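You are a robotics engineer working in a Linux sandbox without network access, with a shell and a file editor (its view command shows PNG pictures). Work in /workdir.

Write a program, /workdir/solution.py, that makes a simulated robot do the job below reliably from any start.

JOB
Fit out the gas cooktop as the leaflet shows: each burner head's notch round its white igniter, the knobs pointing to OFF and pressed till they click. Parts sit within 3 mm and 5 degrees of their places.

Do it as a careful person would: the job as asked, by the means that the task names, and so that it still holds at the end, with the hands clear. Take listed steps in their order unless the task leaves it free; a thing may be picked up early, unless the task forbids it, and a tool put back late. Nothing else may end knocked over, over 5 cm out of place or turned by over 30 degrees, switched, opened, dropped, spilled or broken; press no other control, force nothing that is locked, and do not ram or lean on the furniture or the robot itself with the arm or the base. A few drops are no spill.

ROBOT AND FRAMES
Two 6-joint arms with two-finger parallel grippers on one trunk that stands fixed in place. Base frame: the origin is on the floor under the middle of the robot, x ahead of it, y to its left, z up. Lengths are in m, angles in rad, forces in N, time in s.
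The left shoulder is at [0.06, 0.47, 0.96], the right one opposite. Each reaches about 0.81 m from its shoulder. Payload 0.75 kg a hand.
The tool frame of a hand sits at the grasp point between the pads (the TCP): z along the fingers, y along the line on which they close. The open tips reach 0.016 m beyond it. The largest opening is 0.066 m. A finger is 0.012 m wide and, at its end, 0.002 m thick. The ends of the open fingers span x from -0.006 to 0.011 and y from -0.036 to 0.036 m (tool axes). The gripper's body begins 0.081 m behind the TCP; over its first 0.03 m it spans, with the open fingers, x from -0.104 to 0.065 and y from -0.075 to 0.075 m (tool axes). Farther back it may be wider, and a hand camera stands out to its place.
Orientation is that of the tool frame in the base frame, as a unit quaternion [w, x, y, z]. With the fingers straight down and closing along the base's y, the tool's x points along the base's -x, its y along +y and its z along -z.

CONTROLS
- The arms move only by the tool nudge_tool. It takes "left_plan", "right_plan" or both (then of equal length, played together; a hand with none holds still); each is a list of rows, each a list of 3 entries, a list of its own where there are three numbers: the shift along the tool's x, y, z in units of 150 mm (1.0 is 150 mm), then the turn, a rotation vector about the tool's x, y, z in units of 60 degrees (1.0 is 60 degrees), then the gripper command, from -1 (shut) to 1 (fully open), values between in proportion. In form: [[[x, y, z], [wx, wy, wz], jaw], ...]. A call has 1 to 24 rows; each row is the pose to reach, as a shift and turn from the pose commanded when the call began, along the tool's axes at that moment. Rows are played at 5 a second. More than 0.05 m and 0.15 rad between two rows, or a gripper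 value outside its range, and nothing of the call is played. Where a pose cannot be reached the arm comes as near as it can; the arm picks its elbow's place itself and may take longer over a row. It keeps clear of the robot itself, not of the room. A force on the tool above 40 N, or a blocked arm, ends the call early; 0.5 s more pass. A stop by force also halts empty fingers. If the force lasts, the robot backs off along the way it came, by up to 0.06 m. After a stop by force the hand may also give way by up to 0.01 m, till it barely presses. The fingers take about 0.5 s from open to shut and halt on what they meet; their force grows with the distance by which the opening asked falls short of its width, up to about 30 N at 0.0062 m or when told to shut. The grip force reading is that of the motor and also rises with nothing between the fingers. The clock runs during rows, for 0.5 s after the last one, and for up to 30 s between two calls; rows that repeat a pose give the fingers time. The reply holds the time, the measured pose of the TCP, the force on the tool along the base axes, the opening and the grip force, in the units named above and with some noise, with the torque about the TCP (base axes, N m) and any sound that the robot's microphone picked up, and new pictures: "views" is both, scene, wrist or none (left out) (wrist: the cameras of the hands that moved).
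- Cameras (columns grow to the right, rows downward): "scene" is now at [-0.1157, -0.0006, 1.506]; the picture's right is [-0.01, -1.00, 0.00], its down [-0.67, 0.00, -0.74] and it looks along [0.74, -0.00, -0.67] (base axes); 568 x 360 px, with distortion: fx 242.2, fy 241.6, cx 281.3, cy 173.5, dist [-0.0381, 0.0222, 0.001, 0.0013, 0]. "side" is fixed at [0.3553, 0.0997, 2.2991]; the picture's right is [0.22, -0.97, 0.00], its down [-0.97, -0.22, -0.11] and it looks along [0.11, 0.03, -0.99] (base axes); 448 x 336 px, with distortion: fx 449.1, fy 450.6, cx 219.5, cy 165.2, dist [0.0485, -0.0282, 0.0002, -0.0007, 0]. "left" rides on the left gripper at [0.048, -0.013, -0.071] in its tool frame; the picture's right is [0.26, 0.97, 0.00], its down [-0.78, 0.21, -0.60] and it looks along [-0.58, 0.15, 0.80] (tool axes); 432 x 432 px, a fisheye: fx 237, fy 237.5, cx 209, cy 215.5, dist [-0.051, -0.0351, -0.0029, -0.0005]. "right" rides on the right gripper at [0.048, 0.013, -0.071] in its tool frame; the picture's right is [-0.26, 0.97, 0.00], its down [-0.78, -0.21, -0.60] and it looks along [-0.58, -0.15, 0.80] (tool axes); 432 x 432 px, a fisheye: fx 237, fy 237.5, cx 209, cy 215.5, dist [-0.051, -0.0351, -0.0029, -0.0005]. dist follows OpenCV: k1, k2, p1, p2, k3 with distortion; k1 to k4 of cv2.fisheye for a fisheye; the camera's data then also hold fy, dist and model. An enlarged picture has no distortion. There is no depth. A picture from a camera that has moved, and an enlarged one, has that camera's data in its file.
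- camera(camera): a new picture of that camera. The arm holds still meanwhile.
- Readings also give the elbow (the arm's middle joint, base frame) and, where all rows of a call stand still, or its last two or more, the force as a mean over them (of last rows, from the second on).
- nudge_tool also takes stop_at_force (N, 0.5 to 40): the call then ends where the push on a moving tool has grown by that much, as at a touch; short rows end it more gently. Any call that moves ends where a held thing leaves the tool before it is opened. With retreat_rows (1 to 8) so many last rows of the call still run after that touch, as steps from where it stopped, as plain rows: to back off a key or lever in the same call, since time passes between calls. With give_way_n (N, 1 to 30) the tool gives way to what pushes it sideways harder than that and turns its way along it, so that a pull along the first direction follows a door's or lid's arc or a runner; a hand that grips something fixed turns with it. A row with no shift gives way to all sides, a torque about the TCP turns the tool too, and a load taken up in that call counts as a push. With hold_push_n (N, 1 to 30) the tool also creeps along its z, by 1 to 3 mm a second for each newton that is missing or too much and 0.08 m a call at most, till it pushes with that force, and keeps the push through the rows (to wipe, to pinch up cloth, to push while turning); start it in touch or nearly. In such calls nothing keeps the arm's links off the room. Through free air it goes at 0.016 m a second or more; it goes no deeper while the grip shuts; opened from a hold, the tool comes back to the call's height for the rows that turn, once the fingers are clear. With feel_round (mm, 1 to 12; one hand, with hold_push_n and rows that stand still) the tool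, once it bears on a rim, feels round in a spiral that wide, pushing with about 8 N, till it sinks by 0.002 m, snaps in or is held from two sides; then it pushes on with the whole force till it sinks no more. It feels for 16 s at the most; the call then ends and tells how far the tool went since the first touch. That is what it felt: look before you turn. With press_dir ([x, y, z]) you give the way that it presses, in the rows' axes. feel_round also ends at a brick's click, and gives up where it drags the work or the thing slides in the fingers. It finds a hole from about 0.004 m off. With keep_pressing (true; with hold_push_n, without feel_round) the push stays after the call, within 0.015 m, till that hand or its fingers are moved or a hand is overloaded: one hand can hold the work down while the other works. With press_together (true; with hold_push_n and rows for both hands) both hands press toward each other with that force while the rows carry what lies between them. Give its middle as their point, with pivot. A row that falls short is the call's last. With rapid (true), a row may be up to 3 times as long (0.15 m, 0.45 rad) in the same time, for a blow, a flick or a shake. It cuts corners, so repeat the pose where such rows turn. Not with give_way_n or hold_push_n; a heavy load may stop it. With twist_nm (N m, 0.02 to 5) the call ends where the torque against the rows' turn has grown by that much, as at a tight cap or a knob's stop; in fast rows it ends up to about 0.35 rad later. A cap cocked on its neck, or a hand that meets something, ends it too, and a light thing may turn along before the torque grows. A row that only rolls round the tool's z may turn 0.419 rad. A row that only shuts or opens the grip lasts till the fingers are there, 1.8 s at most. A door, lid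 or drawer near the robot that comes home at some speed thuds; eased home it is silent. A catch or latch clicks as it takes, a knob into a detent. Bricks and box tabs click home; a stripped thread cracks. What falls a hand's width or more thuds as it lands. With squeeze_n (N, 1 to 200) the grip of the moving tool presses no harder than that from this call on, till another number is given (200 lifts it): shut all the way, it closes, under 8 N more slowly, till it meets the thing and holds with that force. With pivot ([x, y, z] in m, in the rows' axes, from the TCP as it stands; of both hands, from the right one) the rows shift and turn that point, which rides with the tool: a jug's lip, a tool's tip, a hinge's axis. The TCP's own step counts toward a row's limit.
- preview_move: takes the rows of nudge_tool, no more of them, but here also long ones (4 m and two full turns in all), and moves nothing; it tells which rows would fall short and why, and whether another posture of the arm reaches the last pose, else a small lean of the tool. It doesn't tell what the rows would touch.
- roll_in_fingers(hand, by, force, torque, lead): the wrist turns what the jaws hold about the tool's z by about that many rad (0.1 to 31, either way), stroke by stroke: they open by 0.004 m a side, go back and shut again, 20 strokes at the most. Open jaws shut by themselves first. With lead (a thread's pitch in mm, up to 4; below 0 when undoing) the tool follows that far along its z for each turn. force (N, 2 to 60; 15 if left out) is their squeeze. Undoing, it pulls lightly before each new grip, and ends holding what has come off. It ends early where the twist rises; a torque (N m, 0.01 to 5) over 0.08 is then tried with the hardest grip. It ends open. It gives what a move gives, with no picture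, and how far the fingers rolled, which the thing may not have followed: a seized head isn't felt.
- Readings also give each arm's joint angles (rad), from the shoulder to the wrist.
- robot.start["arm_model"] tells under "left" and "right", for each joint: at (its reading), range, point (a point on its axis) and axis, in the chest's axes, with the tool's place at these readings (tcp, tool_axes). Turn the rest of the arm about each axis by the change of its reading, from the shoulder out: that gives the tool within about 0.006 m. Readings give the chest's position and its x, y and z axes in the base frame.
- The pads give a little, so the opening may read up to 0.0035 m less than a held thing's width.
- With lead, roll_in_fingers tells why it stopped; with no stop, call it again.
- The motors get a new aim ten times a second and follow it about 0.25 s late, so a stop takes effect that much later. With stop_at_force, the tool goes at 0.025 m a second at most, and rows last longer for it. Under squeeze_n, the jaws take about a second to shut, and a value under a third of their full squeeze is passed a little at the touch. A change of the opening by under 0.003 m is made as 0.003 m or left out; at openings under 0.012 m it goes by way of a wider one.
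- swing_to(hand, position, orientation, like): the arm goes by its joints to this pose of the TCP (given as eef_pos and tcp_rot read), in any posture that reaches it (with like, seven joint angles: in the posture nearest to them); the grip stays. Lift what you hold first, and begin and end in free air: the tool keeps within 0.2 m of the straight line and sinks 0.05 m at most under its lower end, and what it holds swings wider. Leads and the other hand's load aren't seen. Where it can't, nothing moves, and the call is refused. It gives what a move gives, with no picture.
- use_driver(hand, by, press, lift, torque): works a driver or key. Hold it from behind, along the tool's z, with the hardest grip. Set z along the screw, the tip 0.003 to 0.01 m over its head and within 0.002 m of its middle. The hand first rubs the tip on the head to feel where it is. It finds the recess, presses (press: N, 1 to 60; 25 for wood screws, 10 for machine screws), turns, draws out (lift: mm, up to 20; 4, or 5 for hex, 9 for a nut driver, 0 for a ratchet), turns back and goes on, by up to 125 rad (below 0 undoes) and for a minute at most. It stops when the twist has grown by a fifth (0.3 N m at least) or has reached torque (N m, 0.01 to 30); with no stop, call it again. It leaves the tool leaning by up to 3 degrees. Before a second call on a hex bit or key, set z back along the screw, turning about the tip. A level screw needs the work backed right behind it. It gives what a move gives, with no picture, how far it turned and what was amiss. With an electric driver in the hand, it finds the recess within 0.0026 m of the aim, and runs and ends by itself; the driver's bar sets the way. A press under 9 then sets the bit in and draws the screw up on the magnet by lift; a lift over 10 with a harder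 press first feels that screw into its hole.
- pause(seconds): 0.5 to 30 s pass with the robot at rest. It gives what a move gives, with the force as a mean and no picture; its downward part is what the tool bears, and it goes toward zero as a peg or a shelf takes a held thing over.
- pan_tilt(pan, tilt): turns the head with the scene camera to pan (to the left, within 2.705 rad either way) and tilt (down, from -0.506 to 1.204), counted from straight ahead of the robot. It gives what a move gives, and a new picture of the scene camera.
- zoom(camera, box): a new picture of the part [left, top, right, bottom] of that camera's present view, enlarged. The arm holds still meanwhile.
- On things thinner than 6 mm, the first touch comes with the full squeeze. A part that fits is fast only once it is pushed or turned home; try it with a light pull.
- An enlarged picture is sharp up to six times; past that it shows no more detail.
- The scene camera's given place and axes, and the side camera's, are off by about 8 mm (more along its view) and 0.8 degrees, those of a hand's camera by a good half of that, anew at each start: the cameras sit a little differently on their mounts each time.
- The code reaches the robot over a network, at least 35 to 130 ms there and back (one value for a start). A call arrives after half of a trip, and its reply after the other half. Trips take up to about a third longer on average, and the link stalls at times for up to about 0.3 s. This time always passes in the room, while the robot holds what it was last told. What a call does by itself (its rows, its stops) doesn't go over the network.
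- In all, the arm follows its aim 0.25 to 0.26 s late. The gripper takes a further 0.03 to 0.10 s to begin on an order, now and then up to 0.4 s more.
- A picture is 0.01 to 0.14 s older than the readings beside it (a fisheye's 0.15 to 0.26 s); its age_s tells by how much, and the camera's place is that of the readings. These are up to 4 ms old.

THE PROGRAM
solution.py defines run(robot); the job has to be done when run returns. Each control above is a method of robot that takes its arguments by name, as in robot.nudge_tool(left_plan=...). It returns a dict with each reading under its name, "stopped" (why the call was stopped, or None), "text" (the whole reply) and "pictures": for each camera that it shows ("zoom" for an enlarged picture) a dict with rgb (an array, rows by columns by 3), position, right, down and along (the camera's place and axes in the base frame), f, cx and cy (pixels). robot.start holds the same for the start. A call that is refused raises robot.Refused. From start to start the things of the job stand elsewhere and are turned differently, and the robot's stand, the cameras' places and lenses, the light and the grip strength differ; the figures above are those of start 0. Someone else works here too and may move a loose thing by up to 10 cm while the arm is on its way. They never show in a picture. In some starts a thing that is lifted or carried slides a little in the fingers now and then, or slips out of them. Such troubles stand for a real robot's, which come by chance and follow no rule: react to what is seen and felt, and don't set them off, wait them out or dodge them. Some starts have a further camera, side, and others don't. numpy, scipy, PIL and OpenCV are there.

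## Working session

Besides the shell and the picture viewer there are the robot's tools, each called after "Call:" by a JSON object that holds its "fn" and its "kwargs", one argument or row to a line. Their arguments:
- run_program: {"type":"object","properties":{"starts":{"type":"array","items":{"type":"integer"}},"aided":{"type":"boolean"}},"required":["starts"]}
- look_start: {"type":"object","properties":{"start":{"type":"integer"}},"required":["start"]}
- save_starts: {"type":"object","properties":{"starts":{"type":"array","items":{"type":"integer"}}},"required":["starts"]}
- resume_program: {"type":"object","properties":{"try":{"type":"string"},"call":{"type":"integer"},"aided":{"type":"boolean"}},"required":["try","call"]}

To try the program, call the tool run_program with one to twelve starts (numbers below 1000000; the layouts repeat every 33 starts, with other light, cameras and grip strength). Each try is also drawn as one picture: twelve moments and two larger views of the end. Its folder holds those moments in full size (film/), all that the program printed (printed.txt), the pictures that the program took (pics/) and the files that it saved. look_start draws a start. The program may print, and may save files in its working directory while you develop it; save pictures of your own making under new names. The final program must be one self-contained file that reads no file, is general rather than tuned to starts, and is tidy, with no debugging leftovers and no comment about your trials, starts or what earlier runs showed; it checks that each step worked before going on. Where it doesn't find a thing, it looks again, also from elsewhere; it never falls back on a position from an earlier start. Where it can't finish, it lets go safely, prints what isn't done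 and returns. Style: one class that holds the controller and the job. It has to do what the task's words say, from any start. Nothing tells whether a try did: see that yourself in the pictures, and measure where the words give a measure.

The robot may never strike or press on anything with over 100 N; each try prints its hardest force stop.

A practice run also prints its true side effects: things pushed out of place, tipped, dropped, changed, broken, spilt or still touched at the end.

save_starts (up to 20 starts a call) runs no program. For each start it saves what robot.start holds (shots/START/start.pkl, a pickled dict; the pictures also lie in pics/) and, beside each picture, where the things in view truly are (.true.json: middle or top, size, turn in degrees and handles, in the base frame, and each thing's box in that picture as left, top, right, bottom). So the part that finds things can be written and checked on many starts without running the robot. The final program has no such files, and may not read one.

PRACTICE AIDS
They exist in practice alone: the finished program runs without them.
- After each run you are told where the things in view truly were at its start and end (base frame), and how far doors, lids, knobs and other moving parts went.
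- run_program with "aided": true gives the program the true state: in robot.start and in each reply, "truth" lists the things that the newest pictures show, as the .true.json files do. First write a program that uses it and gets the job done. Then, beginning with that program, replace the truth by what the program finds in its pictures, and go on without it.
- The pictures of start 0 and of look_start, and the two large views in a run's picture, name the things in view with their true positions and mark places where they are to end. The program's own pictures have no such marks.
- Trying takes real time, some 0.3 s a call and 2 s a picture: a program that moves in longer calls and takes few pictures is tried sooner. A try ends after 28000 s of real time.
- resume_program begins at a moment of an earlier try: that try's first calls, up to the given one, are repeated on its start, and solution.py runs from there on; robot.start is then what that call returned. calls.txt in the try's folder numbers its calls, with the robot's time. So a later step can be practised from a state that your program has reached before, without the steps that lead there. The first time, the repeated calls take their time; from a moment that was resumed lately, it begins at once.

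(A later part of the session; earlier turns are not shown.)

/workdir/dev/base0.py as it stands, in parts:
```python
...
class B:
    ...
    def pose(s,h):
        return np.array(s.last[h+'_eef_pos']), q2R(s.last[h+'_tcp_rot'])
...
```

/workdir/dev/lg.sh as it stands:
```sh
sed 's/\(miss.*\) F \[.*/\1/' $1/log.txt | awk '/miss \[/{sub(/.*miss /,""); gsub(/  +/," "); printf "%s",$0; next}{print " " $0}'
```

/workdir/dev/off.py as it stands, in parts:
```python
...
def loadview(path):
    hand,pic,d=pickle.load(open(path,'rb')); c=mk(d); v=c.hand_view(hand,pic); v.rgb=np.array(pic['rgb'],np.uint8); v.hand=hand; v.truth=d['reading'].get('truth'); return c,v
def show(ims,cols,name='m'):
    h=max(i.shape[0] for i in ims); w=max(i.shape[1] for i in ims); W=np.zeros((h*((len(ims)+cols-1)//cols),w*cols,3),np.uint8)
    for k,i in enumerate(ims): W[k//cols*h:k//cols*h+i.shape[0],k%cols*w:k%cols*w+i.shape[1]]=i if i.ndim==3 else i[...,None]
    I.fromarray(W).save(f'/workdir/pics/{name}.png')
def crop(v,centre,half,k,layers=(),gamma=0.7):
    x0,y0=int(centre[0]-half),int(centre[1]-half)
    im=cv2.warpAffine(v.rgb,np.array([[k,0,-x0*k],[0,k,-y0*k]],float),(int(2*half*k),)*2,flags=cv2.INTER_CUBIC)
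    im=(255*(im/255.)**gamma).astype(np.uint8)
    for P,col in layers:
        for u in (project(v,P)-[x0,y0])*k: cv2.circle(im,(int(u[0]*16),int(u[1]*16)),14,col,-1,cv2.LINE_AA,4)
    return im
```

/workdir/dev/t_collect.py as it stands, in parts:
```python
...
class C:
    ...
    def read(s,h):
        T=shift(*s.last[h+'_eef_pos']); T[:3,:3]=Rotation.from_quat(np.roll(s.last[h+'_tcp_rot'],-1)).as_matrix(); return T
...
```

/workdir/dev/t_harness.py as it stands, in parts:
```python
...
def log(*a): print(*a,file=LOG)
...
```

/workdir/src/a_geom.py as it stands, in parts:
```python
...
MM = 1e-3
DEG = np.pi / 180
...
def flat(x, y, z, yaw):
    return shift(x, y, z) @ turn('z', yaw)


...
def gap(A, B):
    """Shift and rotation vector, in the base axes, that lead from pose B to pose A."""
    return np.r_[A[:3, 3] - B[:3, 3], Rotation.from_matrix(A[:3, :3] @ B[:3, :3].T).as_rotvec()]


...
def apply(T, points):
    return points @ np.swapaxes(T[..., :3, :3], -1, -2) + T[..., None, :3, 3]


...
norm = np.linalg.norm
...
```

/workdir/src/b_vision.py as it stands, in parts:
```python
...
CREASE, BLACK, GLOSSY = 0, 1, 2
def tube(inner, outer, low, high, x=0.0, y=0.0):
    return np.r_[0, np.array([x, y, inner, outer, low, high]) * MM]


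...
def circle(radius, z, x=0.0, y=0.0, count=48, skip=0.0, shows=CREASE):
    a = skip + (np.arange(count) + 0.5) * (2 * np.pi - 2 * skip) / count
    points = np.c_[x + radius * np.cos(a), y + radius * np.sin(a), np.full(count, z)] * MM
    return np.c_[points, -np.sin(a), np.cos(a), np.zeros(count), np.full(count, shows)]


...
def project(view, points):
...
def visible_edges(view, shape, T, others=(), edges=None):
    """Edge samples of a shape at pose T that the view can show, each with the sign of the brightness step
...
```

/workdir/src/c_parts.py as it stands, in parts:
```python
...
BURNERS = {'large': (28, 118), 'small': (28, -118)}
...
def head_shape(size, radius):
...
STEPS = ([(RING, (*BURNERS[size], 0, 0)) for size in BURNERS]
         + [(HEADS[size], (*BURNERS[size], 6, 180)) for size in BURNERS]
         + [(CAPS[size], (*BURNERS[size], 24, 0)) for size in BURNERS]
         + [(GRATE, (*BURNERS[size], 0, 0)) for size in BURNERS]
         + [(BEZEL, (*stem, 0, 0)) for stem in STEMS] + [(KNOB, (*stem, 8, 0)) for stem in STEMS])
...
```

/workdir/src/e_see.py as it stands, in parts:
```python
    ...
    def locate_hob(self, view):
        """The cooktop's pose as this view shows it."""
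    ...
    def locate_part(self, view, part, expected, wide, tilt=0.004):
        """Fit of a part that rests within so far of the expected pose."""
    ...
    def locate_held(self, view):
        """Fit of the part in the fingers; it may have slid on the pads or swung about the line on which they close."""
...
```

```bash
cd /workdir; sh dev/lg.sh runs/028_start1 | cut -c1-300 | sed -n '/PLAN 3/,$p' | grep -v "^ [0-9]* *hob" | head -90
```

```text
 PLAN 3 small burner head left lean 24 cost 4.1 final
 114  part small burner head [0.9 -0.0 2.5 | 0.0 0.0 -0.2] sup 0.93 195
[ 1.5 -0.8 1.3] 116  part small burner head [-0.0 -0.5 -1.2 | -0.0 0.0 0.1] sup 0.93 194
[0.3 0.1 1.4] 120  held [0.1 -0.2 -0.2 | 0.0 0.4 0.4] sup 0.88 164 tilt 0.9 op 0.0492
 123  held [0.2 -0.1 -0.1 | 0.2 -0.1 -0.2] sup 0.81 153 tilt 0.5 op 0.0492
[ 0.5 1. -2.9] 125  held [0.0 -0.0 -0.0 | -0.0 0.0 0.1] sup 0.81 153 tilt 0.3 op 0.0492
[-0.3 1.3 -2. ][ 0.1 0.7 -1.7] 128  lower [0.1 0.7 11.9 | 0.1 0.2 0.2] -> [4.9 -2.5 12.5 | -0.8 -1.2 0.1] F [6.7, -3.4, 10.1]
 129  relax [6.7, -3.4, 10.1] -> [-13.0, 10.1, -1.7] [-0.4 0.3 0.2 | 0.2 0.2 0.0]
 130  lower [4.4 -2.1 12.7 | -0.7 -1.0 0.1] -> [10.7 -6.4 12.3 | -1.9 -2.8 0.0] F [6.7, -4.1, 10.5]
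 131  relax [6.7, -4.1, 10.5] -> [-10.5, 7.8, -2.0] [-0.5 0.7 -0.1 | 0.3 0.3 0.1]
 132  lower [10.1 -5.5 12.2 | -1.6 -2.6 0.1] -> [15.3 -9.4 11.5 | -2.9 -4.4 0.0] F [8.2, -5.3, 10.6]
 132 INSERT small burner head False TRUE (15.1 -7.7 12.0 tilt 12 yaw -3)
 133  relax [8.2, -5.3, 10.6] -> [5.6, -4.5, -1.5] [0.2 -0.1 0.2 | 0.0 -0.0 0.0]
 136  held [4.5 0.3 -4.4 | 0.6 16.0 1.7] sup 0.89 143 tilt 11.2 op 0.0492
[ 2.1 2.7 -3.7][-1. -0.5 0.9] 139  held [0.5 0.0 -0.8 | 0.5 0.6 0.7] sup 0.89 141 tilt 0.6 op 0.0492
[-2.4 2. -4.1][ 0. 1.2 -2.3][-0.9 -0.5 -2.5][-0.4 -1.9 0.8][ 1.6 -0.2 1.7][ 3. -0.5 0.7][-1. 0.4 0.4] 147  lower [-1.0 0.3 14.0 | -0.2 0.1 -0.1] -> [1.0 -0.5 9.8 | -0.7 -0.5 -0.1] F [-8.6, 6.4, 10.8]
 148  relax [-8.6, 6.4, 10.8] -> [-10.4, 7.3, 0.9] [0.3 -0.1 1.0 | 0.2 0.2 -0.0]
 149  lower [1.3 -0.5 10.7 | -0.5 -0.3 -0.1] -> [5.9 -3.9 11.0 | -1.4 -2.1 -0.4] F [-0.3, 0.7, 10.0]
 150  relax [-0.3, 0.7, 10.0] -> [-3.4, 1.5, -2.1] [0.3 -0.1 0.0 | -0.0 -0.1 0.0]
 151  lower [6.2 -4.0 11.0 | -1.4 -2.2 -0.4] -> [8.7 -6.1 10.7 | -2.0 -3.1 -0.6] F [-10.9, 6.4, 10.7]
 151 INSERT small burner head False TRUE (9.9 -5.2 10.0 tilt 0 yaw -4)
 152  relax [-10.9, 6.4, 10.7] -> [6.5, -4.6, -2.3] [0.3 -0.1 -0.0 | -0.1 -0.1 -0.3]
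 155  held [0.6 -0.1 -0.8 | 0.6 2.7 0.0] sup 0.74 112 tilt 0.7 op 0.0489
[ 1.6 3.7 -3.3][-0.7 -2.2 -1.8][-3.4 -1.5 0.1][ 3. 1.6 -0.6][ 0.1 -0.6 2. ] 161  held [0.6 -0.1 -1.0 | 0.1 0.6 -0.1] sup 0.76 114 tilt 0.5 op 0.0489
[-1.1 4.5 -0.9][-0.1 -0.3 -3. ] 164  lower [-0.1 -0.3 10.6 | -0.0 0.0 0.1] -> [3.2 -2.1 10.5 | -0.6 -0.9 -0.2] F [-11.9, 9.0, 13.2]
 165  relax [-11.9, 9.0, 13.2] -> [-6.4, 5.9, 0.4] [0.1 -0.3 0.1 | 0.1 -0.1 0.2]
 166  lower [3.3 -2.3 10.6 | -0.4 -1.0 -0.0] -> [6.4 -4.3 10.9 | -1.2 -2.1 0.1] F [-11.0, 6.6, 11.3]
 167  relax [-11.0, 6.6, 11.3] -> [1.5, 0.4, -0.6] [0.2 -0.1 0.1 | 0.0 -0.0 -0.1]
 168  lower [6.6 -4.3 11.0 | -1.2 -2.1 0.0] -> [9.4 -6.7 11.2 | -1.9 -3.5 -0.3] F [-4.6, 4.9, 10.0]
 168 INSERT small burner head False TRUE (8.9 -5.3 12.0 tilt 14 yaw -5)
 169  relax [-4.6, 4.9, 10.0] -> [0.4, 0.8, -1.9] [0.7 0.6 0.1 | 0.0 0.0 0.3]
 173  part small burner head [-2.1 2.1 1.9 | -0.1 0.4 4.9] sup 0.92 192
 173 INSPECT small burner head BAD [2.3 -2.0 1.9 | 0.2 -0.4 4.9] TRUE (0.4 0.0 0.0 tilt 0 yaw 6)
 === MARK 173 small burner head t 296.2 cpu 37
 PLAN 3 small burner head left lean 30 cost 4.1 final
 175  part small burner head [-0.0 -0.1 1.9 | -0.0 -0.0 -0.2] sup 0.88 185
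[ 0.8 -0.1 -0.7] 177  part small burner head [-0.2 0.2 -0.8 | -0.0 0.0 -0.1] sup 0.89 184
[ 1.3 0.5 -0.4][-1.4 0.6 -1.5][-0.4 1.1 -0.5] 183  held [-0.3 -0.4 1.0 | 0.7 -2.6 0.9] sup 0.84 152 tilt 2.6 op 0.0492
 185  held [-0.2 -0.1 0.3 | 0.3 -0.3 -0.1] sup 0.85 153 tilt 0.6 op 0.0492
[ 0.3 0.4 -2.4] 187  held [-0.0 -0.0 0.0 | 0.1 -0.2 -0.1] sup 0.84 152 tilt 0.3 op 0.0492
[-0.6 1. -1.5][ 0.7 1.1 -1.2][ 0.6 1.3 -1. ][-1.3 0.8 -2.1][-0.4 -0.9 1.1] 193  lower [-0.4 -0.9 14.6 | 0.2 0.2 -0.0] -> [4.7 -4.7 12.2 | -0.9 -1.3 -0.1] F [-4.2, 3.7, 9.5]
 194  relax [-4.2, 3.7, 9.5] -> [15.3, -10.2, 0.7] [0.6 -0.3 -0.4 | -0.1 -0.2 0.0]
 195  lower [5.4 -5.1 11.8 | -1.0 -1.5 -0.1] -> [7.9 -7.4 12.0 | -1.7 -2.2 -0.1] F [-2.2, 1.8, 10.0]
 196  relax [-2.2, 1.8, 10.0] -> [-8.6, 5.7, -0.5] [-0.1 0.4 -0.0 | 0.1 0.2 -0.0]
 197  lower [7.7 -6.9 11.9 | -1.6 -2.0 -0.1] -> [11.9 -10.2 11.9 | -2.5 -3.5 -0.2] F [0.4, -2.1, 10.0]
 197 INSERT small burner head False TRUE (15.2 -8.7 10.0 tilt 0 yaw 0)
 198  relax [0.4, -2.1, 10.0] -> [1.1, -2.1, -2.3] [0.1 0.2 -0.1 | -0.1 -0.1 -0.1]
 201  held [1.0 0.0 -0.6 | 0.2 4.0 -0.0] sup 0.87 152 tilt 0.3 op 0.0492
[-1.4 1.3 -5.6][-0.7 1. -1.6] 204  held [0.3 -0.0 -0.4 | 0.2 0.4 0.2] sup 0.88 152 tilt 0.8 op 0.0492
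[ 0.2 0.7 -1.7][-1.7 1.2 -3.2][0.7 1.5 0.1][ 0.5 -0.4 0.8] 209  lower [0.5 -0.4 14.4 | 0.0 -0.2 0.0] -> [4.3 -3.3 12.1 | -0.7 -1.3 -0.2] F [-6.6, 5.6, 10.1]
 210  relax [-6.6, 5.6, 10.1] -> [-0.5, 0.4, -1.7] [0.1 -0.0 0.0 | 0.1 -0.0 0.1]
 211  lower [4.5 -3.3 12.1 | -0.7 -1.3 -0.1] -> [7.6 -5.9 11.7 | -1.4 -2.3 -0.4] F [-11.0, 6.8, 10.3]
 212  relax [-11.0, 6.8, 10.3] -> [-14.1, 9.4, 0.2] [0.8 0.2 2.0 | 0.1 -0.0 0.1]
 213  lower [8.4 -5.6 13.7 | -1.3 -2.4 -0.2] -> [12.7 -9.3 11.5 | -2.4 -4.0 -0.5] F [-2.0, 1.5, 10.4]
 213 INSERT small burner head False TRUE (15.1 -7.7 10.0 tilt 1 yaw -1)
 214  relax [-2.0, 1.5, 10.4] -> [-13.4, 9.0, 0.9] [1.3 -0.8 2.4 | 0.0 0.1 0.1]
 217  held [1.0 0.1 -0.8 | -0.0 4.3 0.4] sup 0.87 147 tilt 0.4 op 0.0492
[-0. 1.3 -1.7] 219  held [0.3 0.0 -0.5 | 0.2 0.5 0.4] sup 0.85 141 tilt 0.6 op 0.0492
[-1.9 2.8 -3.1][ 0.9 -0.6 -1.8][ 0. -0.6 -0.4] 223  lower [0.1 -0.5 13.3 | -0.1 -0.3 0.3] -> [3.5 -3.8 11.6 | -0.9 -1.4 -0.0] F [-9.5, 7.0, 10.0]
 224  relax [-9.5, 7.0, 10.0] -> [-10.3, 7.2, -0.6] [0.1 0.1 0.1 | 0.2 0.3 0.2]
 225  lower [3.5 -3.6 11.6 | -0.8 -1.1 0.1] -> [7.9 -7.2 11.7 | -1.7 -2.7 -0.2] F [-9.6, 7.9, 10.6]
 226  relax [-9.6, 7.9, 10.6] -> [1.5, -0.5, -0.7] [0.2 -0.0 0.0 | -0.0 0.0 0.1]
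 227  lower [8.1 -7.3 11.7 | -1.7 -2.7 -0.1] -> [11.9 -10.9 11.5 | -2.5 -4.2 -0.3] F [-8.7, 5.4, 10.9]
 227 INSERT small burner head False TRUE (14.2 -8.8 10.0 tilt 1 yaw -1)
 228  relax [-8.7, 5.4, 10.9] -> [-9.3, 9.0, -0.9] [0.3 0.5 0.2 | 0.3 0.2 -0.0]
 232  part small burner head [7.1 3.6 -3.5 | -0.6 4.3 -14.4] sup 0.29 59
 === MARK 232 setback t 372.4 cpu 39
 SETBACK the small burner head does not show in its place
 PLAN 3 small burner head left lean 35 cost 5.5 final
 242  part small burner head [-10.6 -7.1 1.7 | 0.0 -0.0 -8.4] sup 0.31 63
 === MARK 242 setback t 407.7 cpu 62
 SETBACK the small burner head is not where it was
 PLAN 3 small burner head left lean 35 cost 5.5 final
 252  part small burner head [-9.8 -7.6 2.4 | 0.0 -0.0 -9.3] sup 0.26 51
 === MARK 252 setback t 444.7 cpu 87
 SETBACK the small burner head is not where it was
 PLAN 3 small burner head left lean 35 cost 5.5 final
 262  part small burner head [-12.1 -4.0 4.3 | -0.0 -0.0 -133.4] sup 0.25 51
 === MARK 262 setback t 479.9 cpu 110
 SETBACK the small burner head is not where it was
 END ['(-1.2 -0.2 0.0 tilt 0 yaw 0)', '(1.4 0.1 0.0 tilt 0 yaw 0)', '(-217.6 -326.3 -52.0 tilt 0 yaw -176)', '(14.2 -8.8 10.0 tilt 0 yaw -1)', '(-245.9 -25.6 -70.0 tilt 0 yaw 0)', '(-234.3 -2.4 -70.0 tilt 0 yaw 0)', '(-42.5 243.1 -46.5 tilt 0 yaw 8)', '(107.8 -240.5 -46.5 tilt 0 yaw 24)', '(-51.2 25
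```

```bash
cd /workdir; cat dev/v1.py; cat > dev/v2.py <<'E'
exec(open('/workdir/dev/off.py').read())
ims=[]
for a in sys.argv[1:]:
    r,n=a.split(':'); c,v=loadview(f'/workdir/runs/{r}/view_{n}.pkl')
    if c.held:
        sh=c.held.part.shape; f=c.locate_held(v); p=c.held.part
    else: p=c.parts[3]; sh=p.shape; f=None
    h=c.locate_hob(v).pose
    x,y=BURNERS['small' if p is c.parts[3] else 'large']; R=24 if p is c.parts[3] else 29
    ig=np.vstack([circle(2,z,x+4.5-R,y,12)[:,:3] for z in (15.5,28.5)]+[circle(R,15.5,x,y,40)[:,:3],circle(11.7,15.5,x,y,20)[:,:3]])
    L=[(apply(h,ig),(0,255,0))]
    if f: L.append((apply(f.pose,visible_edges(v,sh,f.pose)[:,:3]),(255,0,255)))
    ims.append(crop(v,project(v,apply(h,np.array([[x-10,y,35]])*MM)[0]),80,3.2,L,gamma=0.8))
show(ims,3)
E
timeout 100 python3 dev/v2.py 028_start1:125 028_start1:187 028_start1:204 028_start1:219 028_start1:173 028_start1:232
```

```text
exec(open('/workdir/dev/off.py').read())
import re
ims=[]
for a in sys.argv[2:]:
    r,n,i=a.split(':'); c,v=loadview(f'/workdir/runs/{r}/view_{n}.pkl'); p=c.parts[int(i)]
    T=v.tool@c.held.grip if c.held and c.held.part is p else c.pose_of(p)
    half=int(sys.argv[1]); ims.append(crop(v,project(v,T[:3,3]+[0,0,0.01]),half,220/half,gamma=0.6))
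show(ims,4)
```

View /workdir/pics/m.png

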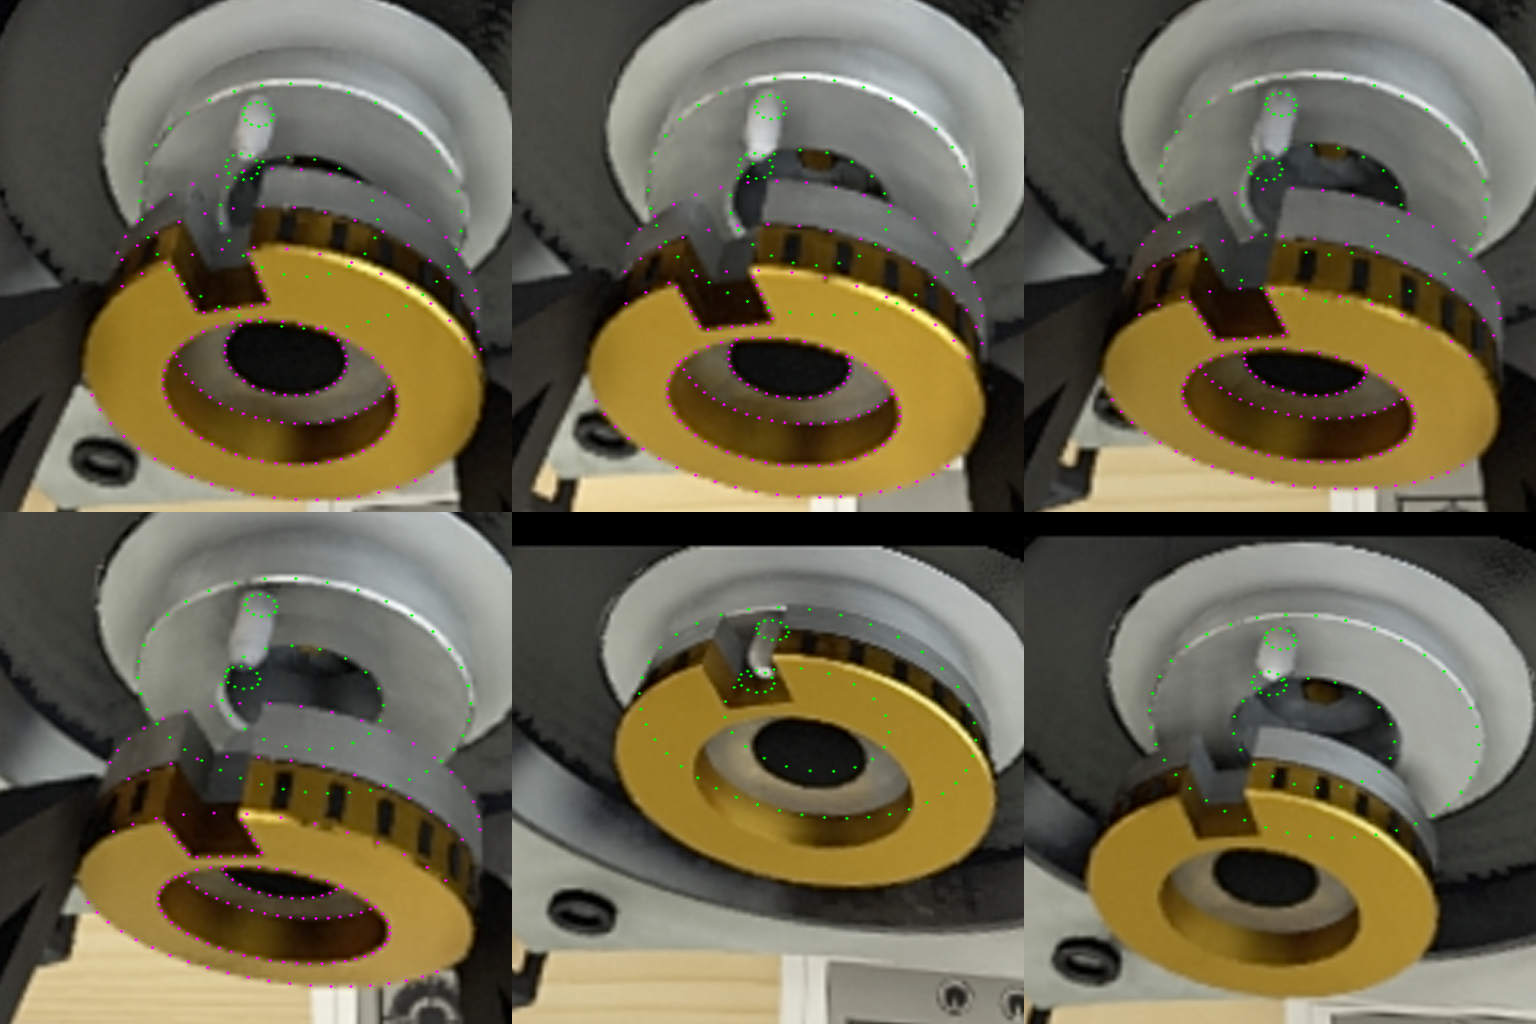

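```bash
cd /workdir; for r in 0 1 3; do grep -E " hob |PLAN" runs/028_start$r/log.txt | cut -c1-60 | sed 's/  hob//; s/ sup//' | head -32 > /tmp/h$r; done; paste /tmp/h0 /tmp/h1 /tmp/h3 | column -t -s$'\t' | cut -c1-190
```

```text
bash: column: command not found
```

```bash
cd /workdir; sh dev/lg.sh runs/028_start3 | cut -c1-200 | sed -n '/PLAN 3/,$p' | grep -E "lower|INSERT|INSPECT|PLAN|SETB" | head -40; grep -E "INSERT|INSPECT|SETB|PLAN" runs/028_start2/log.txt | cut -c1-150
```

```text
 PLAN 3 small burner head left lean 35 cost 8.0 final
[ 0.8 2.2 -2.1][-2.6 1.3 -3.9][-0.6 -0.2 -1.2] 103  lower [-0.6 -0.2 12.4 | -0.1 0.1 -0.1] -> [3.3 -3.0 11.6 | -1.0 -0.8 -0.2] F [1.8, -1.5, 7.2]
 105  lower [3.4 -3.1 12.1 | -1.0 -0.8 -0.2] -> [7.1 -7.5 11.2 | -2.3 -1.8 -0.1] F [7.2, -6.7, 9.2]
 107  lower [7.1 -7.7 11.4 | -2.4 -1.8 -0.0] -> [10.6 -11.2 11.1 | -3.6 -2.7 0.1] F [1.7, -2.1, 9.1]
 107 INSERT small burner head False TRUE (14.3 -10.4 10.0 tilt 0 yaw 1)
[ 0. 1.1 -2.5][-0.4 0.6 -2.4] 116  lower [-0.4 0.6 11.2 | 0.1 0.3 0.0] -> [1.2 -1.8 11.3 | -0.6 -0.4 -0.0] F [-4.0, 4.6, 10.1]
 118  lower [1.3 -2.0 11.6 | -0.7 -0.5 0.0] -> [3.5 -4.1 11.2 | -1.5 -1.2 0.0] F [-15.6, 12.5, 12.0]
 120  lower [3.3 -4.1 11.5 | -1.5 -1.1 0.0] -> [5.9 -7.2 11.6 | -2.4 -2.0 0.1] F [-9.9, 7.5, 11.1]
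 120 INSERT small burner head False TRUE (6.4 -4.4 12.0 tilt 20 yaw -2)
[-0.8 1.3 -3.8][ 0.6 1.3 -2.7][ 0. 0.5 -0.3] 130  lower [0.0 0.5 13.3 | 0.1 0.0 0.1] -> [2.3 -2.2 8.2 | -0.6 -0.6 0.3] F [-0.5, -0.1, 6.8]
 132  lower [2.4 -2.6 8.3 | -0.8 -0.7 0.3] -> [3.6 -4.1 7.1 | -1.3 -1.1 0.3] F [-17.8, 14.5, 9.9]
 134  lower [3.4 -4.1 7.2 | -1.3 -1.0 0.2] -> [4.8 -6.2 5.5 | -2.1 -1.7 0.2] F [2.0, -0.5, 9.0]
 134 INSERT small burner head False TRUE (4.1 -2.7 8.0 tilt 21 yaw -1)
 139 INSPECT small burner head BAD [2.2 -1.6 1.9 | -0.2 -0.2 0.8] TRUE (1.7 -0.0 0.0 tilt 0 yaw 1)
 PLAN 3 small burner head left lean 40 cost 6.4 final
[-0.9 0.9 -2.5][-1.1 1. -2.7][ 0.3 0.2 -0.9] 155  lower [0.3 0.2 12.7 | 0.0 0.1 0.3] -> [3.3 -2.2 11.1 | -0.8 -0.9 0.1] F [-3.2, 2.9, 8.1]
 157  lower [3.6 -2.7 11.6 | -0.9 -1.0 0.0] -> [7.1 -6.3 11.2 | -2.0 -2.2 0.0] F [0.4, 0.2, 9.5]
 159  lower [7.3 -6.2 12.7 | -1.9 -2.2 0.1] -> [11.0 -10.3 11.0 | -3.1 -3.4 -0.1] F [-0.7, 0.2, 9.9]
 159 INSERT small burner head False TRUE (15.1 -9.2 10.0 tilt 0 yaw 0)
[-1.6 2. -4.2][-1.3 2.2 -3.9][-0.6 -0.8 0.1][ 1.7 -0.5 -0.1][ 0.8 1.3 -1.4][0.7 0.1 0.4] 172  lower [0.7 0.1 14.0 | 0.0 -0.4 0.2] -> [3.1 -2.5 10.8 | -0.8 -1.3 0.1] F [-9.4, 9.3, 8.7]
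 174  lower [4.0 -2.8 11.7 | -0.8 -1.4 0.0] -> [6.5 -5.4 10.7 | -1.8 -2.5 -0.1] F [-3.4, 3.2, 8.5]
 176  lower [7.2 -5.9 10.8 | -2.1 -2.8 -0.2] -> [8.9 -8.5 10.6 | -2.9 -3.5 -0.2] F [-9.6, 8.9, 8.6]
 176 INSERT small burner head False TRUE (12.9 -7.5 10.0 tilt 0 yaw -1)
[-0.3 1.6 -3.3][-1.6 0.1 -2.6][-1.1 1. -2.1][0.1 0.3 1.2] 187  lower [0.1 0.4 14.8 | 0.1 0.1 0.1] -> [1.8 -1.6 9.2 | -0.4 -0.7 -0.0] F [-10.8, 11.6, 9.6]
 189  lower [2.6 -2.1 9.4 | -0.5 -0.9 0.1] -> [4.9 -3.5 9.2 | -1.1 -1.8 0.0] F [-9.3, 10.0, 9.7]
 191  lower [5.0 -3.6 9.4 | -1.1 -1.9 -0.1] -> [7.8 -5.4 9.8 | -1.5 -2.7 -0.1] F [-12.7, 13.7, 9.5]
 191 INSERT small burner head False TRUE (7.1 -2.3 12.0 tilt 24 yaw -9)
 196 INSPECT small burner head BAD [2.8 -1.2 1.5 | -0.2 -0.3 -5.7] TRUE (0.7 -0.2 0.0 tilt 0 yaw -5)
 PLAN 3 small burner head left lean 40 cost 6.3 final
[ 0.2 0.3 -2. ] 211  lower [0.2 0.3 11.6 | 0.0 0.2 0.2] -> [3.1 -3.4 11.0 | -1.0 -1.0 0.0] F [7.1, -6.4, 9.4]
 213  lower [3.1 -3.5 11.3 | -1.0 -1.0 0.0] -> [6.2 -6.3 10.9 | -2.0 -1.9 0.0] F [-5.4, 3.5, 9.5]
 215  lower [6.9 -7.4 10.9 | -2.3 -2.2 -0.0] -> [8.9 -8.6 10.9 | -2.7 -2.7 0.0] F [-11.6, 9.9, 8.4]
 215 INSERT small burner head False TRUE (12.9 -7.5 10.0 tilt 0 yaw 0)
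[-0.5 0.6 -2.6][ 0.1 1.5 -0.2][ 0.2 0.2 -1.8] 225  lower [0.2 0.2 11.8 | -0.2 0.1 0.2] -> [2.6 -1.6 10.6 | -0.7 -0.8 0.2] F [-8.8, 8.4, 9.1]
 227  lower [2.7 -1.6 10.8 | -0.7 -0.8 0.2] -> [5.6 -3.7 10.5 | -1.5 -1.6 0.2] F [-1.1, 0.0, 8.5]
 229  lower [6.1 -3.9 10.3 | -1.7 -2.0 0.2] -> [6.9 -4.4 9.6 | -2.3 -2.2 0.2] F [-9.0, 8.2, 10.7]
 229 INSERT small burner head False TRUE (6.0 -1.4 11.0 tilt 15 yaw -8)
 SETBACK the small burner head does not show in the fingers
PLAN 1 drip ring right lean 27 cost 5.3 final
61 INSERT drip ring True TRUE (6.0 3.7 7.0 tilt 4 yaw 0)
66 INSPECT drip ring BAD [-5.3 6.0 3.0 | -2.7 -1.4 -0.0] TRUE (8.1 5.7 3.0 tilt 3 yaw 0)
PLAN 1 drip ring left lean 27 cost 1.7 final
87 INSERT drip ring True TRUE (1.8 -2.1 0.0 tilt 0 yaw 0)
92 INSPECT drip ring ok [1.1 0.3 0.1 | 0.1 0.0 -0.0] TRUE (1.8 -2.1 0.0 tilt 0 yaw 0)
PLAN 0 drip ring left lean 27 cost 1.6 final
119 INSERT drip ring True TRUE (2.2 1.0 3.0 tilt 2 yaw 0)
124 INSPECT drip ring ok [1.8 -1.1 1.1 | -0.9 0.1 0.0] TRUE (2.2 1.0 3.0 tilt 3 yaw 0)
PLAN 3 small burner head left lean 17 cost 3.4 final
146 INSERT small burner head True TRUE (0.9 -1.1 2.0 tilt 5 yaw 0)
151 INSPECT small burner head ok [0.9 -1.3 2.4 | 0.6 -0.3 0.5] TRUE (0.9 -1.1 0.0 tilt 0 yaw 1)
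PLAN 2 large burner head left lean 0 cost 1.3 final
166 INSERT large burner head True TRUE (1.1 -0.9 0.0 tilt 0 yaw 0)
171 INSPECT large burner head ok [0.4 -0.4 2.4 | 0.5 0.4 0.7] TRUE (1.1 -0.9 0.0 tilt 0 yaw 0)
PLAN 5 small burner cap left lean 24 cost 4.0 final
195 INSERT small burner cap False TRUE (1.8 -2.1 6.0 tilt 1 yaw 0)
216 INSERT small burner cap False TRUE (4.8 -3.2 6.0 tilt 1 yaw 0)
236 INSERT small burner cap False TRUE (0.8 -2.1 4.0 tilt 8 yaw 0)
241 INSPECT small burner cap ok [0.1 0.7 0.5 | 0.7 1.9 -0.0] TRUE (-1.1 -0.0 -0.0 tilt 0 yaw 0)
PLAN 4 large burner cap left lean 0 cost 1.5 final
SETBACK stopped in row 4 (left hand): the held thing left the tool; the commanded pose is now the measured one
PLAN 4 large burner cap left lean 0 cost 1.5 final
278 INSERT large burner cap True TRUE (0.1 -0.9 2.0 tilt 3 yaw 0)
283 INSPECT large burner cap ok [0.3 -0.8 0.1 | -0.2 -2.0 -0.0] TRUE (0.1 -0.9 -0.0 tilt 0 yaw 0)
PLAN 7 grate right lean 0 cost 7.3 stage [ 360.  -140.   739.9]
PLAN 7 grate left lean 24 cost 3.7 final
SETBACK stopped in row 4 (left hand): the force on the tool passed its limit at 40 N (the readings are from after the stop); the commanded pose is now
```

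```bash
cd /workdir; python3 - <<'E'
import json,glob
d=json.load(open(sorted(glob.glob('shots/0/pics/*scene.true.json'))[0]))
for t in (d if isinstance(d,list) else d['things']): print(t['name'],t['size'])
E
grep -A8 "^def head_shape" dev/src_ctx3/c_parts.py; grep "^HEADS\|^CAPS" dev/src_ctx3/c_parts.py; cat dev/geo4.py | head -70
```

```text
gas cooktop [0.46, 0.27, 0.074]
drip ring [0.128, 0.128, 0.014]
large burner head [0.059, 0.059, 0.024]
large burner cap [0.06, 0.06, 0.014]
burner grate [0.165, 0.165, 0.051]
knob bezel [0.046, 0.046, 0.008]
drip ring [0.128, 0.128, 0.014]
small burner head [0.049, 0.049, 0.024]
small burner cap [0.05, 0.05, 0.014]
burner grate [0.165, 0.165, 0.051]
knob bezel [0.046, 0.046, 0.008]
control knob [0.036, 0.036, 0.025]
control knob [0.036, 0.036, 0.025]
def head_shape(size, radius):
    solids = [tube(14.1, radius, 17.4, 24), tube(0, radius, 9.6, 17.4), tube(0, 11, 0, 9.6)]
    edges = [circle(radius, 24), circle(14.1, 24), circle(14.1, 17.4), circle(7.55, 17.4, count=32),
             circle(radius, 9.6, shows=GLOSSY)]
    notch = [(radius - 0.3, 4, 24), (radius - 7.9, 4, 24), (radius - 7.9, -4, 24), (radius - 0.3, -4, 24)]
    return part_shape(size + ' burner head', solids, edges, circle(19, 24, count=12), disc_holds(12.5, [0]),
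                      mark=np.vstack([line(a, b, 6) for a, b in zip(notch, notch[1:])]), period=2 * np.pi, brass=True,
                      width=2 * radius * MM, opening=MAX_OPENING, squeeze=20, depth=0.0096, clear=0.013)

HEADS = {'large': head_shape('large', 29), 'small': head_shape('small', 24)}
CAPS = {'large': cap_shape('large', 30), 'small': cap_shape('small', 25)}
exec(open('/workdir/dev/off.py').read())
import re
P0=dict(leg=78.35,bu=28.7,bv=118.6,su=-99.9,sv=45.2,sin=5.8,sout=9.06,sh=3.45,tr=10.7,th=4.4,pu=135,pv=230,pz=0,
  r1=64,r1z=14,r2=64,r2z=12.5,r3=60.9,r3z=14,r4=34.8,r4z=3.3,r5=34.8,r5z=1.3, h1=0,h1z=23.7,h2=13.9,h2z=24,h3=13.9,h3z=17.3,h4=7.6,h4z=17.3,h5=0,h5z=17.2,h6=0,h6z=10.3,c1=0,c1z=5.8,c2=0,c2z=12.8)
SIG={k:0.5 for k in P0}; SIG.update({k:0.1 for k in P0 if k[0]=='h'}); SIG.update(bv=0.1,sv=0.2,pu=0.3,pv=0.3,r1=0.1,r1z=0.2,c1=0.15,c2=0.3); PRI=dict(P0,bv=118.1,sv=45,su=-100,bu=28)
K=list(P0)
def make(x):
    p=Record(**dict(zip(K,x))); out={}
    black=[tube(p.sin,p.sout,0,p.sh,p.bu+a*p.leg,s*p.bv+b*p.leg) for s in (1,-1) for a,b in CORNERS]+[tube(0,p.tr,0,p.th,p.su,s*p.sv) for s in (1,-1)]
    rim=[(p.pu*a,p.pv*b,p.pz) for a,b in CORNERS]
    out['cooktop']=np.vstack([black_edges(s,20) for s in black]+[line(rim[i-1],rim[i],16) for i in range(4)])
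    at=lambda E,s,z: E+np.r_[p.bu*MM,s*p.bv*MM,z*MM,0,0,0,0]*0
    out['drip ring']=np.vstack([circle(p.r1,p.r1z,count=64),circle(p.r2,p.r2z,count=64),circle(p.r3,p.r3z),circle(p.r4,p.r4z),circle(p.r5,p.r5z)])
    for n,R in (('large',29),('small',24)):
        out[n+' burner head']=np.vstack([circle(R+p.h1,p.h1z),circle(p.h2,p.h2z),circle(p.h3,p.h3z),circle(p.h4,p.h4z,count=32),circle(R+p.h5,p.h5z),circle(R+p.h6,p.h6z)])
        out[n+' burner cap']=np.vstack([circle(R+1+p.c1,p.c1z,count=64),circle(R+1+p.c2,p.c2z,count=64)])
    return out
x=np.array(list(P0.values()),float); E0=make(x); D={n:np.stack([(make(x+e)[n]-E0[n])[:,:3] for e in np.eye(len(K))]) for n in E0}; x0=x.copy()
views=[]
for r in sys.argv[1:]:
    for n in sorted(set(int(m) for m in re.findall(r'^(\d+)  hob',open(f'/workdir/runs/{r}/log.txt').read(),re.M))):
        c,v=loadview(f'/workdir/runs/{r}/view_{n}.pkl')
        if c.held: c.locate_held(v)
        f=c.locate_hob(v); items=[]
        ps=[(i,p) for i,p in enumerate(c.parts[:6]) if p.fitted]
        new=[(i,p) for i,p in enumerate(c.parts[:6]) if not p.fitted and not c.held and p.pose[2,3]>0.77 and norm((inv(c.hob@p.place)@p.pose)[:3,3])<0.003]
        for i,p in new: p.fitted=True; p.pose=p.place
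        ps+=new
        for i,p in [(-1,None)]+ps:
            sh=p.shape if p else COOKTOP; base=sh.plain if p else sh.edges
            others=[(q.shape.solids,f.pose@q.place) for j,q in ps if j!=i]+v.in_hand+([(COOKTOP.solids,f.pose)] if p else [])
            L=shift(*p.place[:3,3]) if p else np.eye(4)
            E=visible_edges(v,sh,f.pose@L,others,base)
            if len(E)<10: continue
            idx=np.array([np.argmin(norm(base[:,:6]-e[:6],axis=1)) for e in E]); items.append((i,sh.name,idx,E[:,6],L[2,3]))
        views.append(Record(v=v,T=f.pose,items=items,run=r))
keys=sorted({(w.run,it[0]) for w in views for it in w.items if it[0]>=0}); off=np.zeros((len(keys),2)); n=len(K); print(len(views),'views',len(keys),'parts')
for reach in (3,3,2,2,2,2):
    N=n+2*len(keys); A=np.zeros((N,N)); b=np.zeros(N); back=[]; E1=make(x); res={}
    for w in views:
        rows=[];rhs=[]
        for i,name,idx,sg,z in w.items:
            P=E1[name][idx,:3].copy(); dP=D[name][:,idx].copy()
            if i>=0:
                s=1-2*(i%2); k=keys.index((w.run,i)); P+=[(x[1]+off[k,0])*MM,(s*x[2]+off[k,1])*MM,z]; dP[1,:,0]+=MM; dP[2,:,1]+=s*MM
            px,nn=image_normals(w.v,apply(w.T,P),E1[name][idx,3:6]@w.T[:3,:3].T); o,t=find_steps(w.v,px,nn,sg,reach)
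            G=np.stack([((project(w.v,apply(w.T,P+1e-5*e))-px)*nn).sum(1)/1e-5 for e in np.eye(3)],1)
            J=np.zeros((len(P),N+6)); J[:,:n]=np.einsum('kij,ij->ik',dP,G); J[:,N:N+3]=G; J[:,N+3:]=np.cross(P,G)
            if i>=0: J[:,n+2*k:n+2*k+2]=G[:,:2]*MM
            ww=np.sqrt(t/(1+(o/(0.3*reach))**2)**2); rows.append(J*ww[:,None]); rhs.append(o*ww); res.setdefault(name,[]).append(np.c_[o,t])
        J=np.vstack(rows); o=np.concatenate(rhs); H=J.T@J; g=J.T@o; Hi=inv(H[N:,N:]+np.eye(6))
        A+=H[:N,:N]-H[:N,N:]@Hi@H[N:,:N]; b+=g[:N]-H[:N,N:]@Hi@g[N:]; back.append((Hi,H[N:,:N],g[N:]))
    A*=0.3; b*=0.3
    pr=1/np.r_[[SIG[k] for k in K],np.repeat([1.2 if k[1]<2 else 0.5 for k in keys],2)]**2
    d=np.linalg.solve(A+np.diag(pr),b+pr*np.r_[np.array([PRI[k] for k in K])-x,-off.ravel()]); x+=d[:n]; off+=d[n:].reshape(-1,2)
    for w,(Hi,B,g) in zip(views,back): w.T=w.T@twist(Hi@(g-B@d))
print(' '.join('%s %.2f(%+.2f)'%(k,a,a-c) for k,a,c in zip(K,x,x0)))
print([(k[0][-1],k[1],*np.round(o,1).tolist()) for k,o in zip(keys,off)])
for name,r in res.items(): r=np.vstack(r); print(name,len(r),'support %.2f'%((np.abs(r[:,0])<1)*r[:,1]).mean(),'med %.2f'%np.median(np.abs(r[r[:,1]>0.5,0])))
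```

```bash
cd /workdir; sed -e "s/SIG.update({k:0.1 for k in P0 if k\[0\]=='h'}); /SIG.update({k:0.7 for k in P0 if k[0]=='h'}); SIG.update(h2z=0.15); /" -e "s/^P0=dict(leg=78.35,bu=28.7,bv=118.6,su=-99.9,sv=45.2,sin=5.8,sout=9.06,sh=3.45,tr=10.7,th=4.4,pu=135,pv=230,pz=0,/P0=dict(leg=77.9,bu=28,bv=118,su=-99.8,sv=45,sin=5.8,sout=9.2,sh=3.9,tr=10.9,th=4.3,pu=134.8,pv=229.6,pz=-1.4,/" dev/geo4.py > dev/geo5.py; sed -i 's/c,v=loadview(f.\/workdir\/runs\/{r}\/view_{n}.pkl.)/&\n        for p,(_,(x_,y_,z_,yaw)) in zip(c.parts,STEPS): p.place=flat(x_*MM,y_*MM,z_*MM,yaw*DEG)/; s/if c.held: c.locate_held(v)/if c.held: v.in_hand=[(c.held.part.shape.solids,v.tool@c.held.grip)]/; s/<0.003\]/<0.0045]/' dev/geo5.py; timeout 500 python3 dev/geo5.py 024_start0 024_start1 024_start2 024_start3 028_start0 028_start2 028_start3
```

```text
120 views 30 parts
leg 77.86(-0.04) bu 28.00(-0.00) bv 118.03(+0.03) su -99.77(+0.03) sv 45.08(+0.08) sin 5.80(+0.00) sout 9.17(-0.03) sh 3.90(-0.00) tr 10.89(-0.01) th 4.27(-0.03) pu 134.66(-0.14) pv 229.43(-0.17) pz -1.56(-0.16) r1 64.20(+0.20) r1z 13.86(-0.14) r2 64.36(+0.36) r2z 13.73(+1.23) r3 61.26(+0.36) r3z 13.98(-0.02) r4 34.80(+0.00) r4z 3.30(+0.00) r5 34.46(-0.34) r5z 2.57(+1.27) h1 0.24(+0.24) h1z 24.49(+0.79) h2 14.32(+0.42) h2z 23.96(-0.04) h3 14.23(+0.33) h3z 17.34(+0.04) h4 7.72(+0.12) h4z 17.11(-0.19) h5 0.18(+0.18) h5z 16.68(-0.52) h6 -0.08(-0.08) h6z 9.77(-0.53) c1 0.04(+0.04) c1z 5.63(-0.17) c2 -0.04(-0.04) c2z 12.98(+0.18)
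[('0', 0, 0.0, -0.7), ('0', 1, 0.4, 0.2), ('1', 0, 1.4, 0.6), ('1', 1, 0.6, -0.1), ('1', 2, -0.0, 0.1), ('1', 3, -0.2, 0.2), ('1', 4, -0.0, -0.1), ('1', 5, -0.0, -0.3), ('2', 0, 1.0, 0.2), ('2', 1, 0.4, 0.9), ('2', 2, 0.0, 0.2), ('2', 3, -0.2, -0.1), ('2', 5, -0.0, 0.1), ('3', 0, 0.9, 0.1), ('3', 1, 0.8, 0.7), ('3', 2, -0.5, -0.1), ('3', 3, -0.2, 0.1), ('0', 0, 0.8, -0.5), ('0', 1, 0.2, 1.0), ('0', 2, -0.0, -0.1), ('0', 3, 0.0, -0.1), ('0', 4, -0.3, 0.1), ('0', 5, -0.0, -0.1), ('2', 0, 0.5, -0.6), ('2', 1, 0.9, -1.2), ('2', 2, 0.2, -0.1), ('2', 3, -0.0, 0.1), ('2', 4, 0.0, -0.2), ('3', 0, 0.1, -0.2), ('3', 1, -0.1, 0.7)]
cooktop 11753 support 0.95 med 0.17
drip ring 9620 support 0.67 med 0.44
small burner head 2759 support 0.65 med 0.32
large burner head 1189 support 0.78 med 0.27
small burner cap 271 support 0.72 med 0.39
large burner cap 256 support 0.70 med 0.46
```

```bash
cd /workdir; for r in runs/024_start* runs/028_start* runs/022_start0; do awk '/PLAN/{name=$3" "$4" "$5} /held/{print name, $NF}' $r/log.txt; done | sort | uniq -c | awk '{printf "%s %s %s %s; ", $2,$3,$4,$5}' | fold -w 200; echo; cat > dev/hb.py <<'E'
exec(open('/workdir/dev/off.py').read())
import re
def head(size,radius,d):
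    s=head_shape(size,radius); r=radius+d.get('r',0)
    e=[circle(r+d.get('rt',0), d.get('zt',23.7)), circle(d.get('ri',14), 24), circle(d.get('ri',14), 17.3), circle(d.get('rb',7.6), 17.3, count=32),circle(r, d.get('zm',17.2)), circle(r, d.get('zl',10.3), shows=GLOSSY)]
    s.solids=s.outlined=[tube(d.get('ri',14), r+d.get('rt',0), 17.3, d.get('zt',23.7)), tube(0, r, d.get('zl',10.3), 17.3), tube(0, 11, 0, 10.3)]
    s.plain=np.vstack(e); s.edges=np.vstack([s.plain,s.mark]); return s
V=[]
for r in sorted(glob.glob('/workdir/runs/02[48]_start*')):
    for n,size,z in re.findall(r'^(\d+) INSPECT (\w+) burner head.*TRUE \(\S+ \S+ (\S+) tilt 0',open(r+'/log.txt').read(),re.M):
        if abs(float(z))<0.5:
            c,v=loadview(f'{r}/view_{n}.pkl'); i=2+(size=='small'); p=c.parts[i]; x,y,z,yaw=STEPS[i][1]; goal=flat(x*MM,y*MM,z*MM,yaw*DEG)
            v.in_hand=[(p.shape.solids,c.hob@goal)]; V.append((r[-10:],n,size,c,v,p,c.locate_hob(v).pose@goal))
for d in eval(sys.argv[1]):
    out=[]
    for r,n,size,c,v,p,G in V:
        p.shape=head(size,29 if size=='large' else 24,d); f=c.locate_part(v,p,G,0.003,0.1); e=gap(f.pose,G); ray=G[:3,3]-v.pose[:3,3]
        h=ray[:2]/norm(ray[:2]); out.append((size=='large',norm(ray)*1e3,e[:2]@h*1e3,(e[1]*h[0]-e[0]*h[1])*1e3,e[2]*1e3,(e[4]*h[0]-e[3]*h[1])/DEG,f.support))
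    out=np.array(out); print(d)
    if len(sys.argv)>2: print(out)
    for k in (0,1): print('  ',k,out[out[:,0]==k].mean(0)[2:],out[out[:,0]==k].std(0)[2:5])
E
timeout 300 python3 dev/hb.py "[{}]" v; timeout 300 python3 dev/hb.py "[dict(r=0.3,ri=14.3,rb=7.7),dict(r=0.5,ri=14.3,rb=7.75,zt=24,zm=16.8,zl=9.8),dict(r=0.5,ri=14.5,rb=7.75,zt=24,zm=17,zl=9.8),dict(r=0.25,ri=14.3,rb=7.72,zt=24.4,zm=16.7,zl=9.8)]"
```

```text
bezel left lean 0.0474; drip ring left 0.0015; drip ring left 0.0016; drip ring left 0.0018; drip ring left 0.0021; drip ring left 0.0026; drip ring right 0.0013; drip ring right 0.0016; drip ring rig
ht 0.0017; drip ring right 0.002; drip ring right 0.0021; drip ring right 0.0023; drip ring right 0.0024; drip ring right 0.0027; grate left lean 0.0066; grate left lean 0.0067; grate left lean 0.03);
 grate right lean 0.0066; grate right lean 0.0067; grate right lean 0.03); grate right lean tolerance); knob left lean 0.035; large burner cap 0.0591; large burner cap 0.0593; large burner cap 0.0594;
 large burner cap one; large burner head 0.0587; large burner head 0.0593; large burner head 0.0594; small burner cap 0.0488; small burner cap 0.0489; small burner cap 0.0492; small burner head 0.0488
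; small burner head 0.0489; small burner head 0.0492; small burner head 0.0495; small burner head fingers'); small burner head self.put_down(self.held.part.pose); 
{}
[[  0.   138.37  -1.63   0.17   2.63  -0.07   0.88]
 [  1.   146.78  -1.43   0.42   2.81  -0.     0.89]
 [  0.   138.47  -1.51  -0.22   2.46  -0.21   0.86]
 [  1.   141.55  -1.08   0.14   2.69  -0.45   0.93]
 [  0.   139.94  -2.59   0.27   2.2   -0.15   0.88]
 [  1.   151.15  -2.45   0.18   2.56  -0.36   0.86]
 [  0.   130.63  -1.61  -0.69   1.83  -0.19   0.77]
 [  1.   139.83  -0.88  -0.35   2.49  -1.06   0.87]
 [  0.   118.73  -2.83   1.09   1.86   0.33   0.92]
 [  0.   138.69  -1.55   0.07   2.42  -0.34   0.89]
 [  1.   144.79  -0.56  -0.04   2.39  -0.64   0.88]
 [  0.   129.28  -2.72  -0.02   1.91   0.23   0.84]
 [  0.   124.05  -3.01   0.15   1.5    0.31   0.89]]
   0 [-2.18  0.1   2.1  -0.01  0.87] [0.62 0.47 0.36]
   1 [-1.28  0.07  2.59 -0.5   0.89] [0.65 0.26 0.15]
{'r': 0.3, 'ri': 14.3, 'rb': 7.7}
   0 [-1.29  0.1   1.03  0.09  0.87] [0.51 0.5  0.22]
   1 [-0.82  0.06  1.31 -0.02  0.89] [0.56 0.28 0.26]
{'r': 0.5, 'ri': 14.3, 'rb': 7.75, 'zt': 24, 'zm': 16.8, 'zl': 9.8}
   0 [-0.64  0.15  0.36  0.32  0.85] [0.36 0.47 0.16]
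   1 [-0.48  0.07  0.63 -0.09  0.89] [0.48 0.26 0.18]
{'r': 0.5, 'ri': 14.5, 'rb': 7.75, 'zt': 24, 'zm': 17, 'zl': 9.8}
   0 [-0.64  0.18  0.19  0.51  0.84] [0.46 0.5  0.18]
   1 [-0.48 -0.01  0.29  0.43  0.88] [0.45 0.29 0.31]
{'r': 0.25, 'ri': 14.3, 'rb': 7.72, 'zt': 24.4, 'zm': 16.7, 'zl': 9.8}
   0 [-0.97  0.15  0.53  0.72  0.85] [0.42 0.47 0.23]
   1 [-0.72  0.06  0.87  0.32  0.88] [0.49 0.27 0.26]
```

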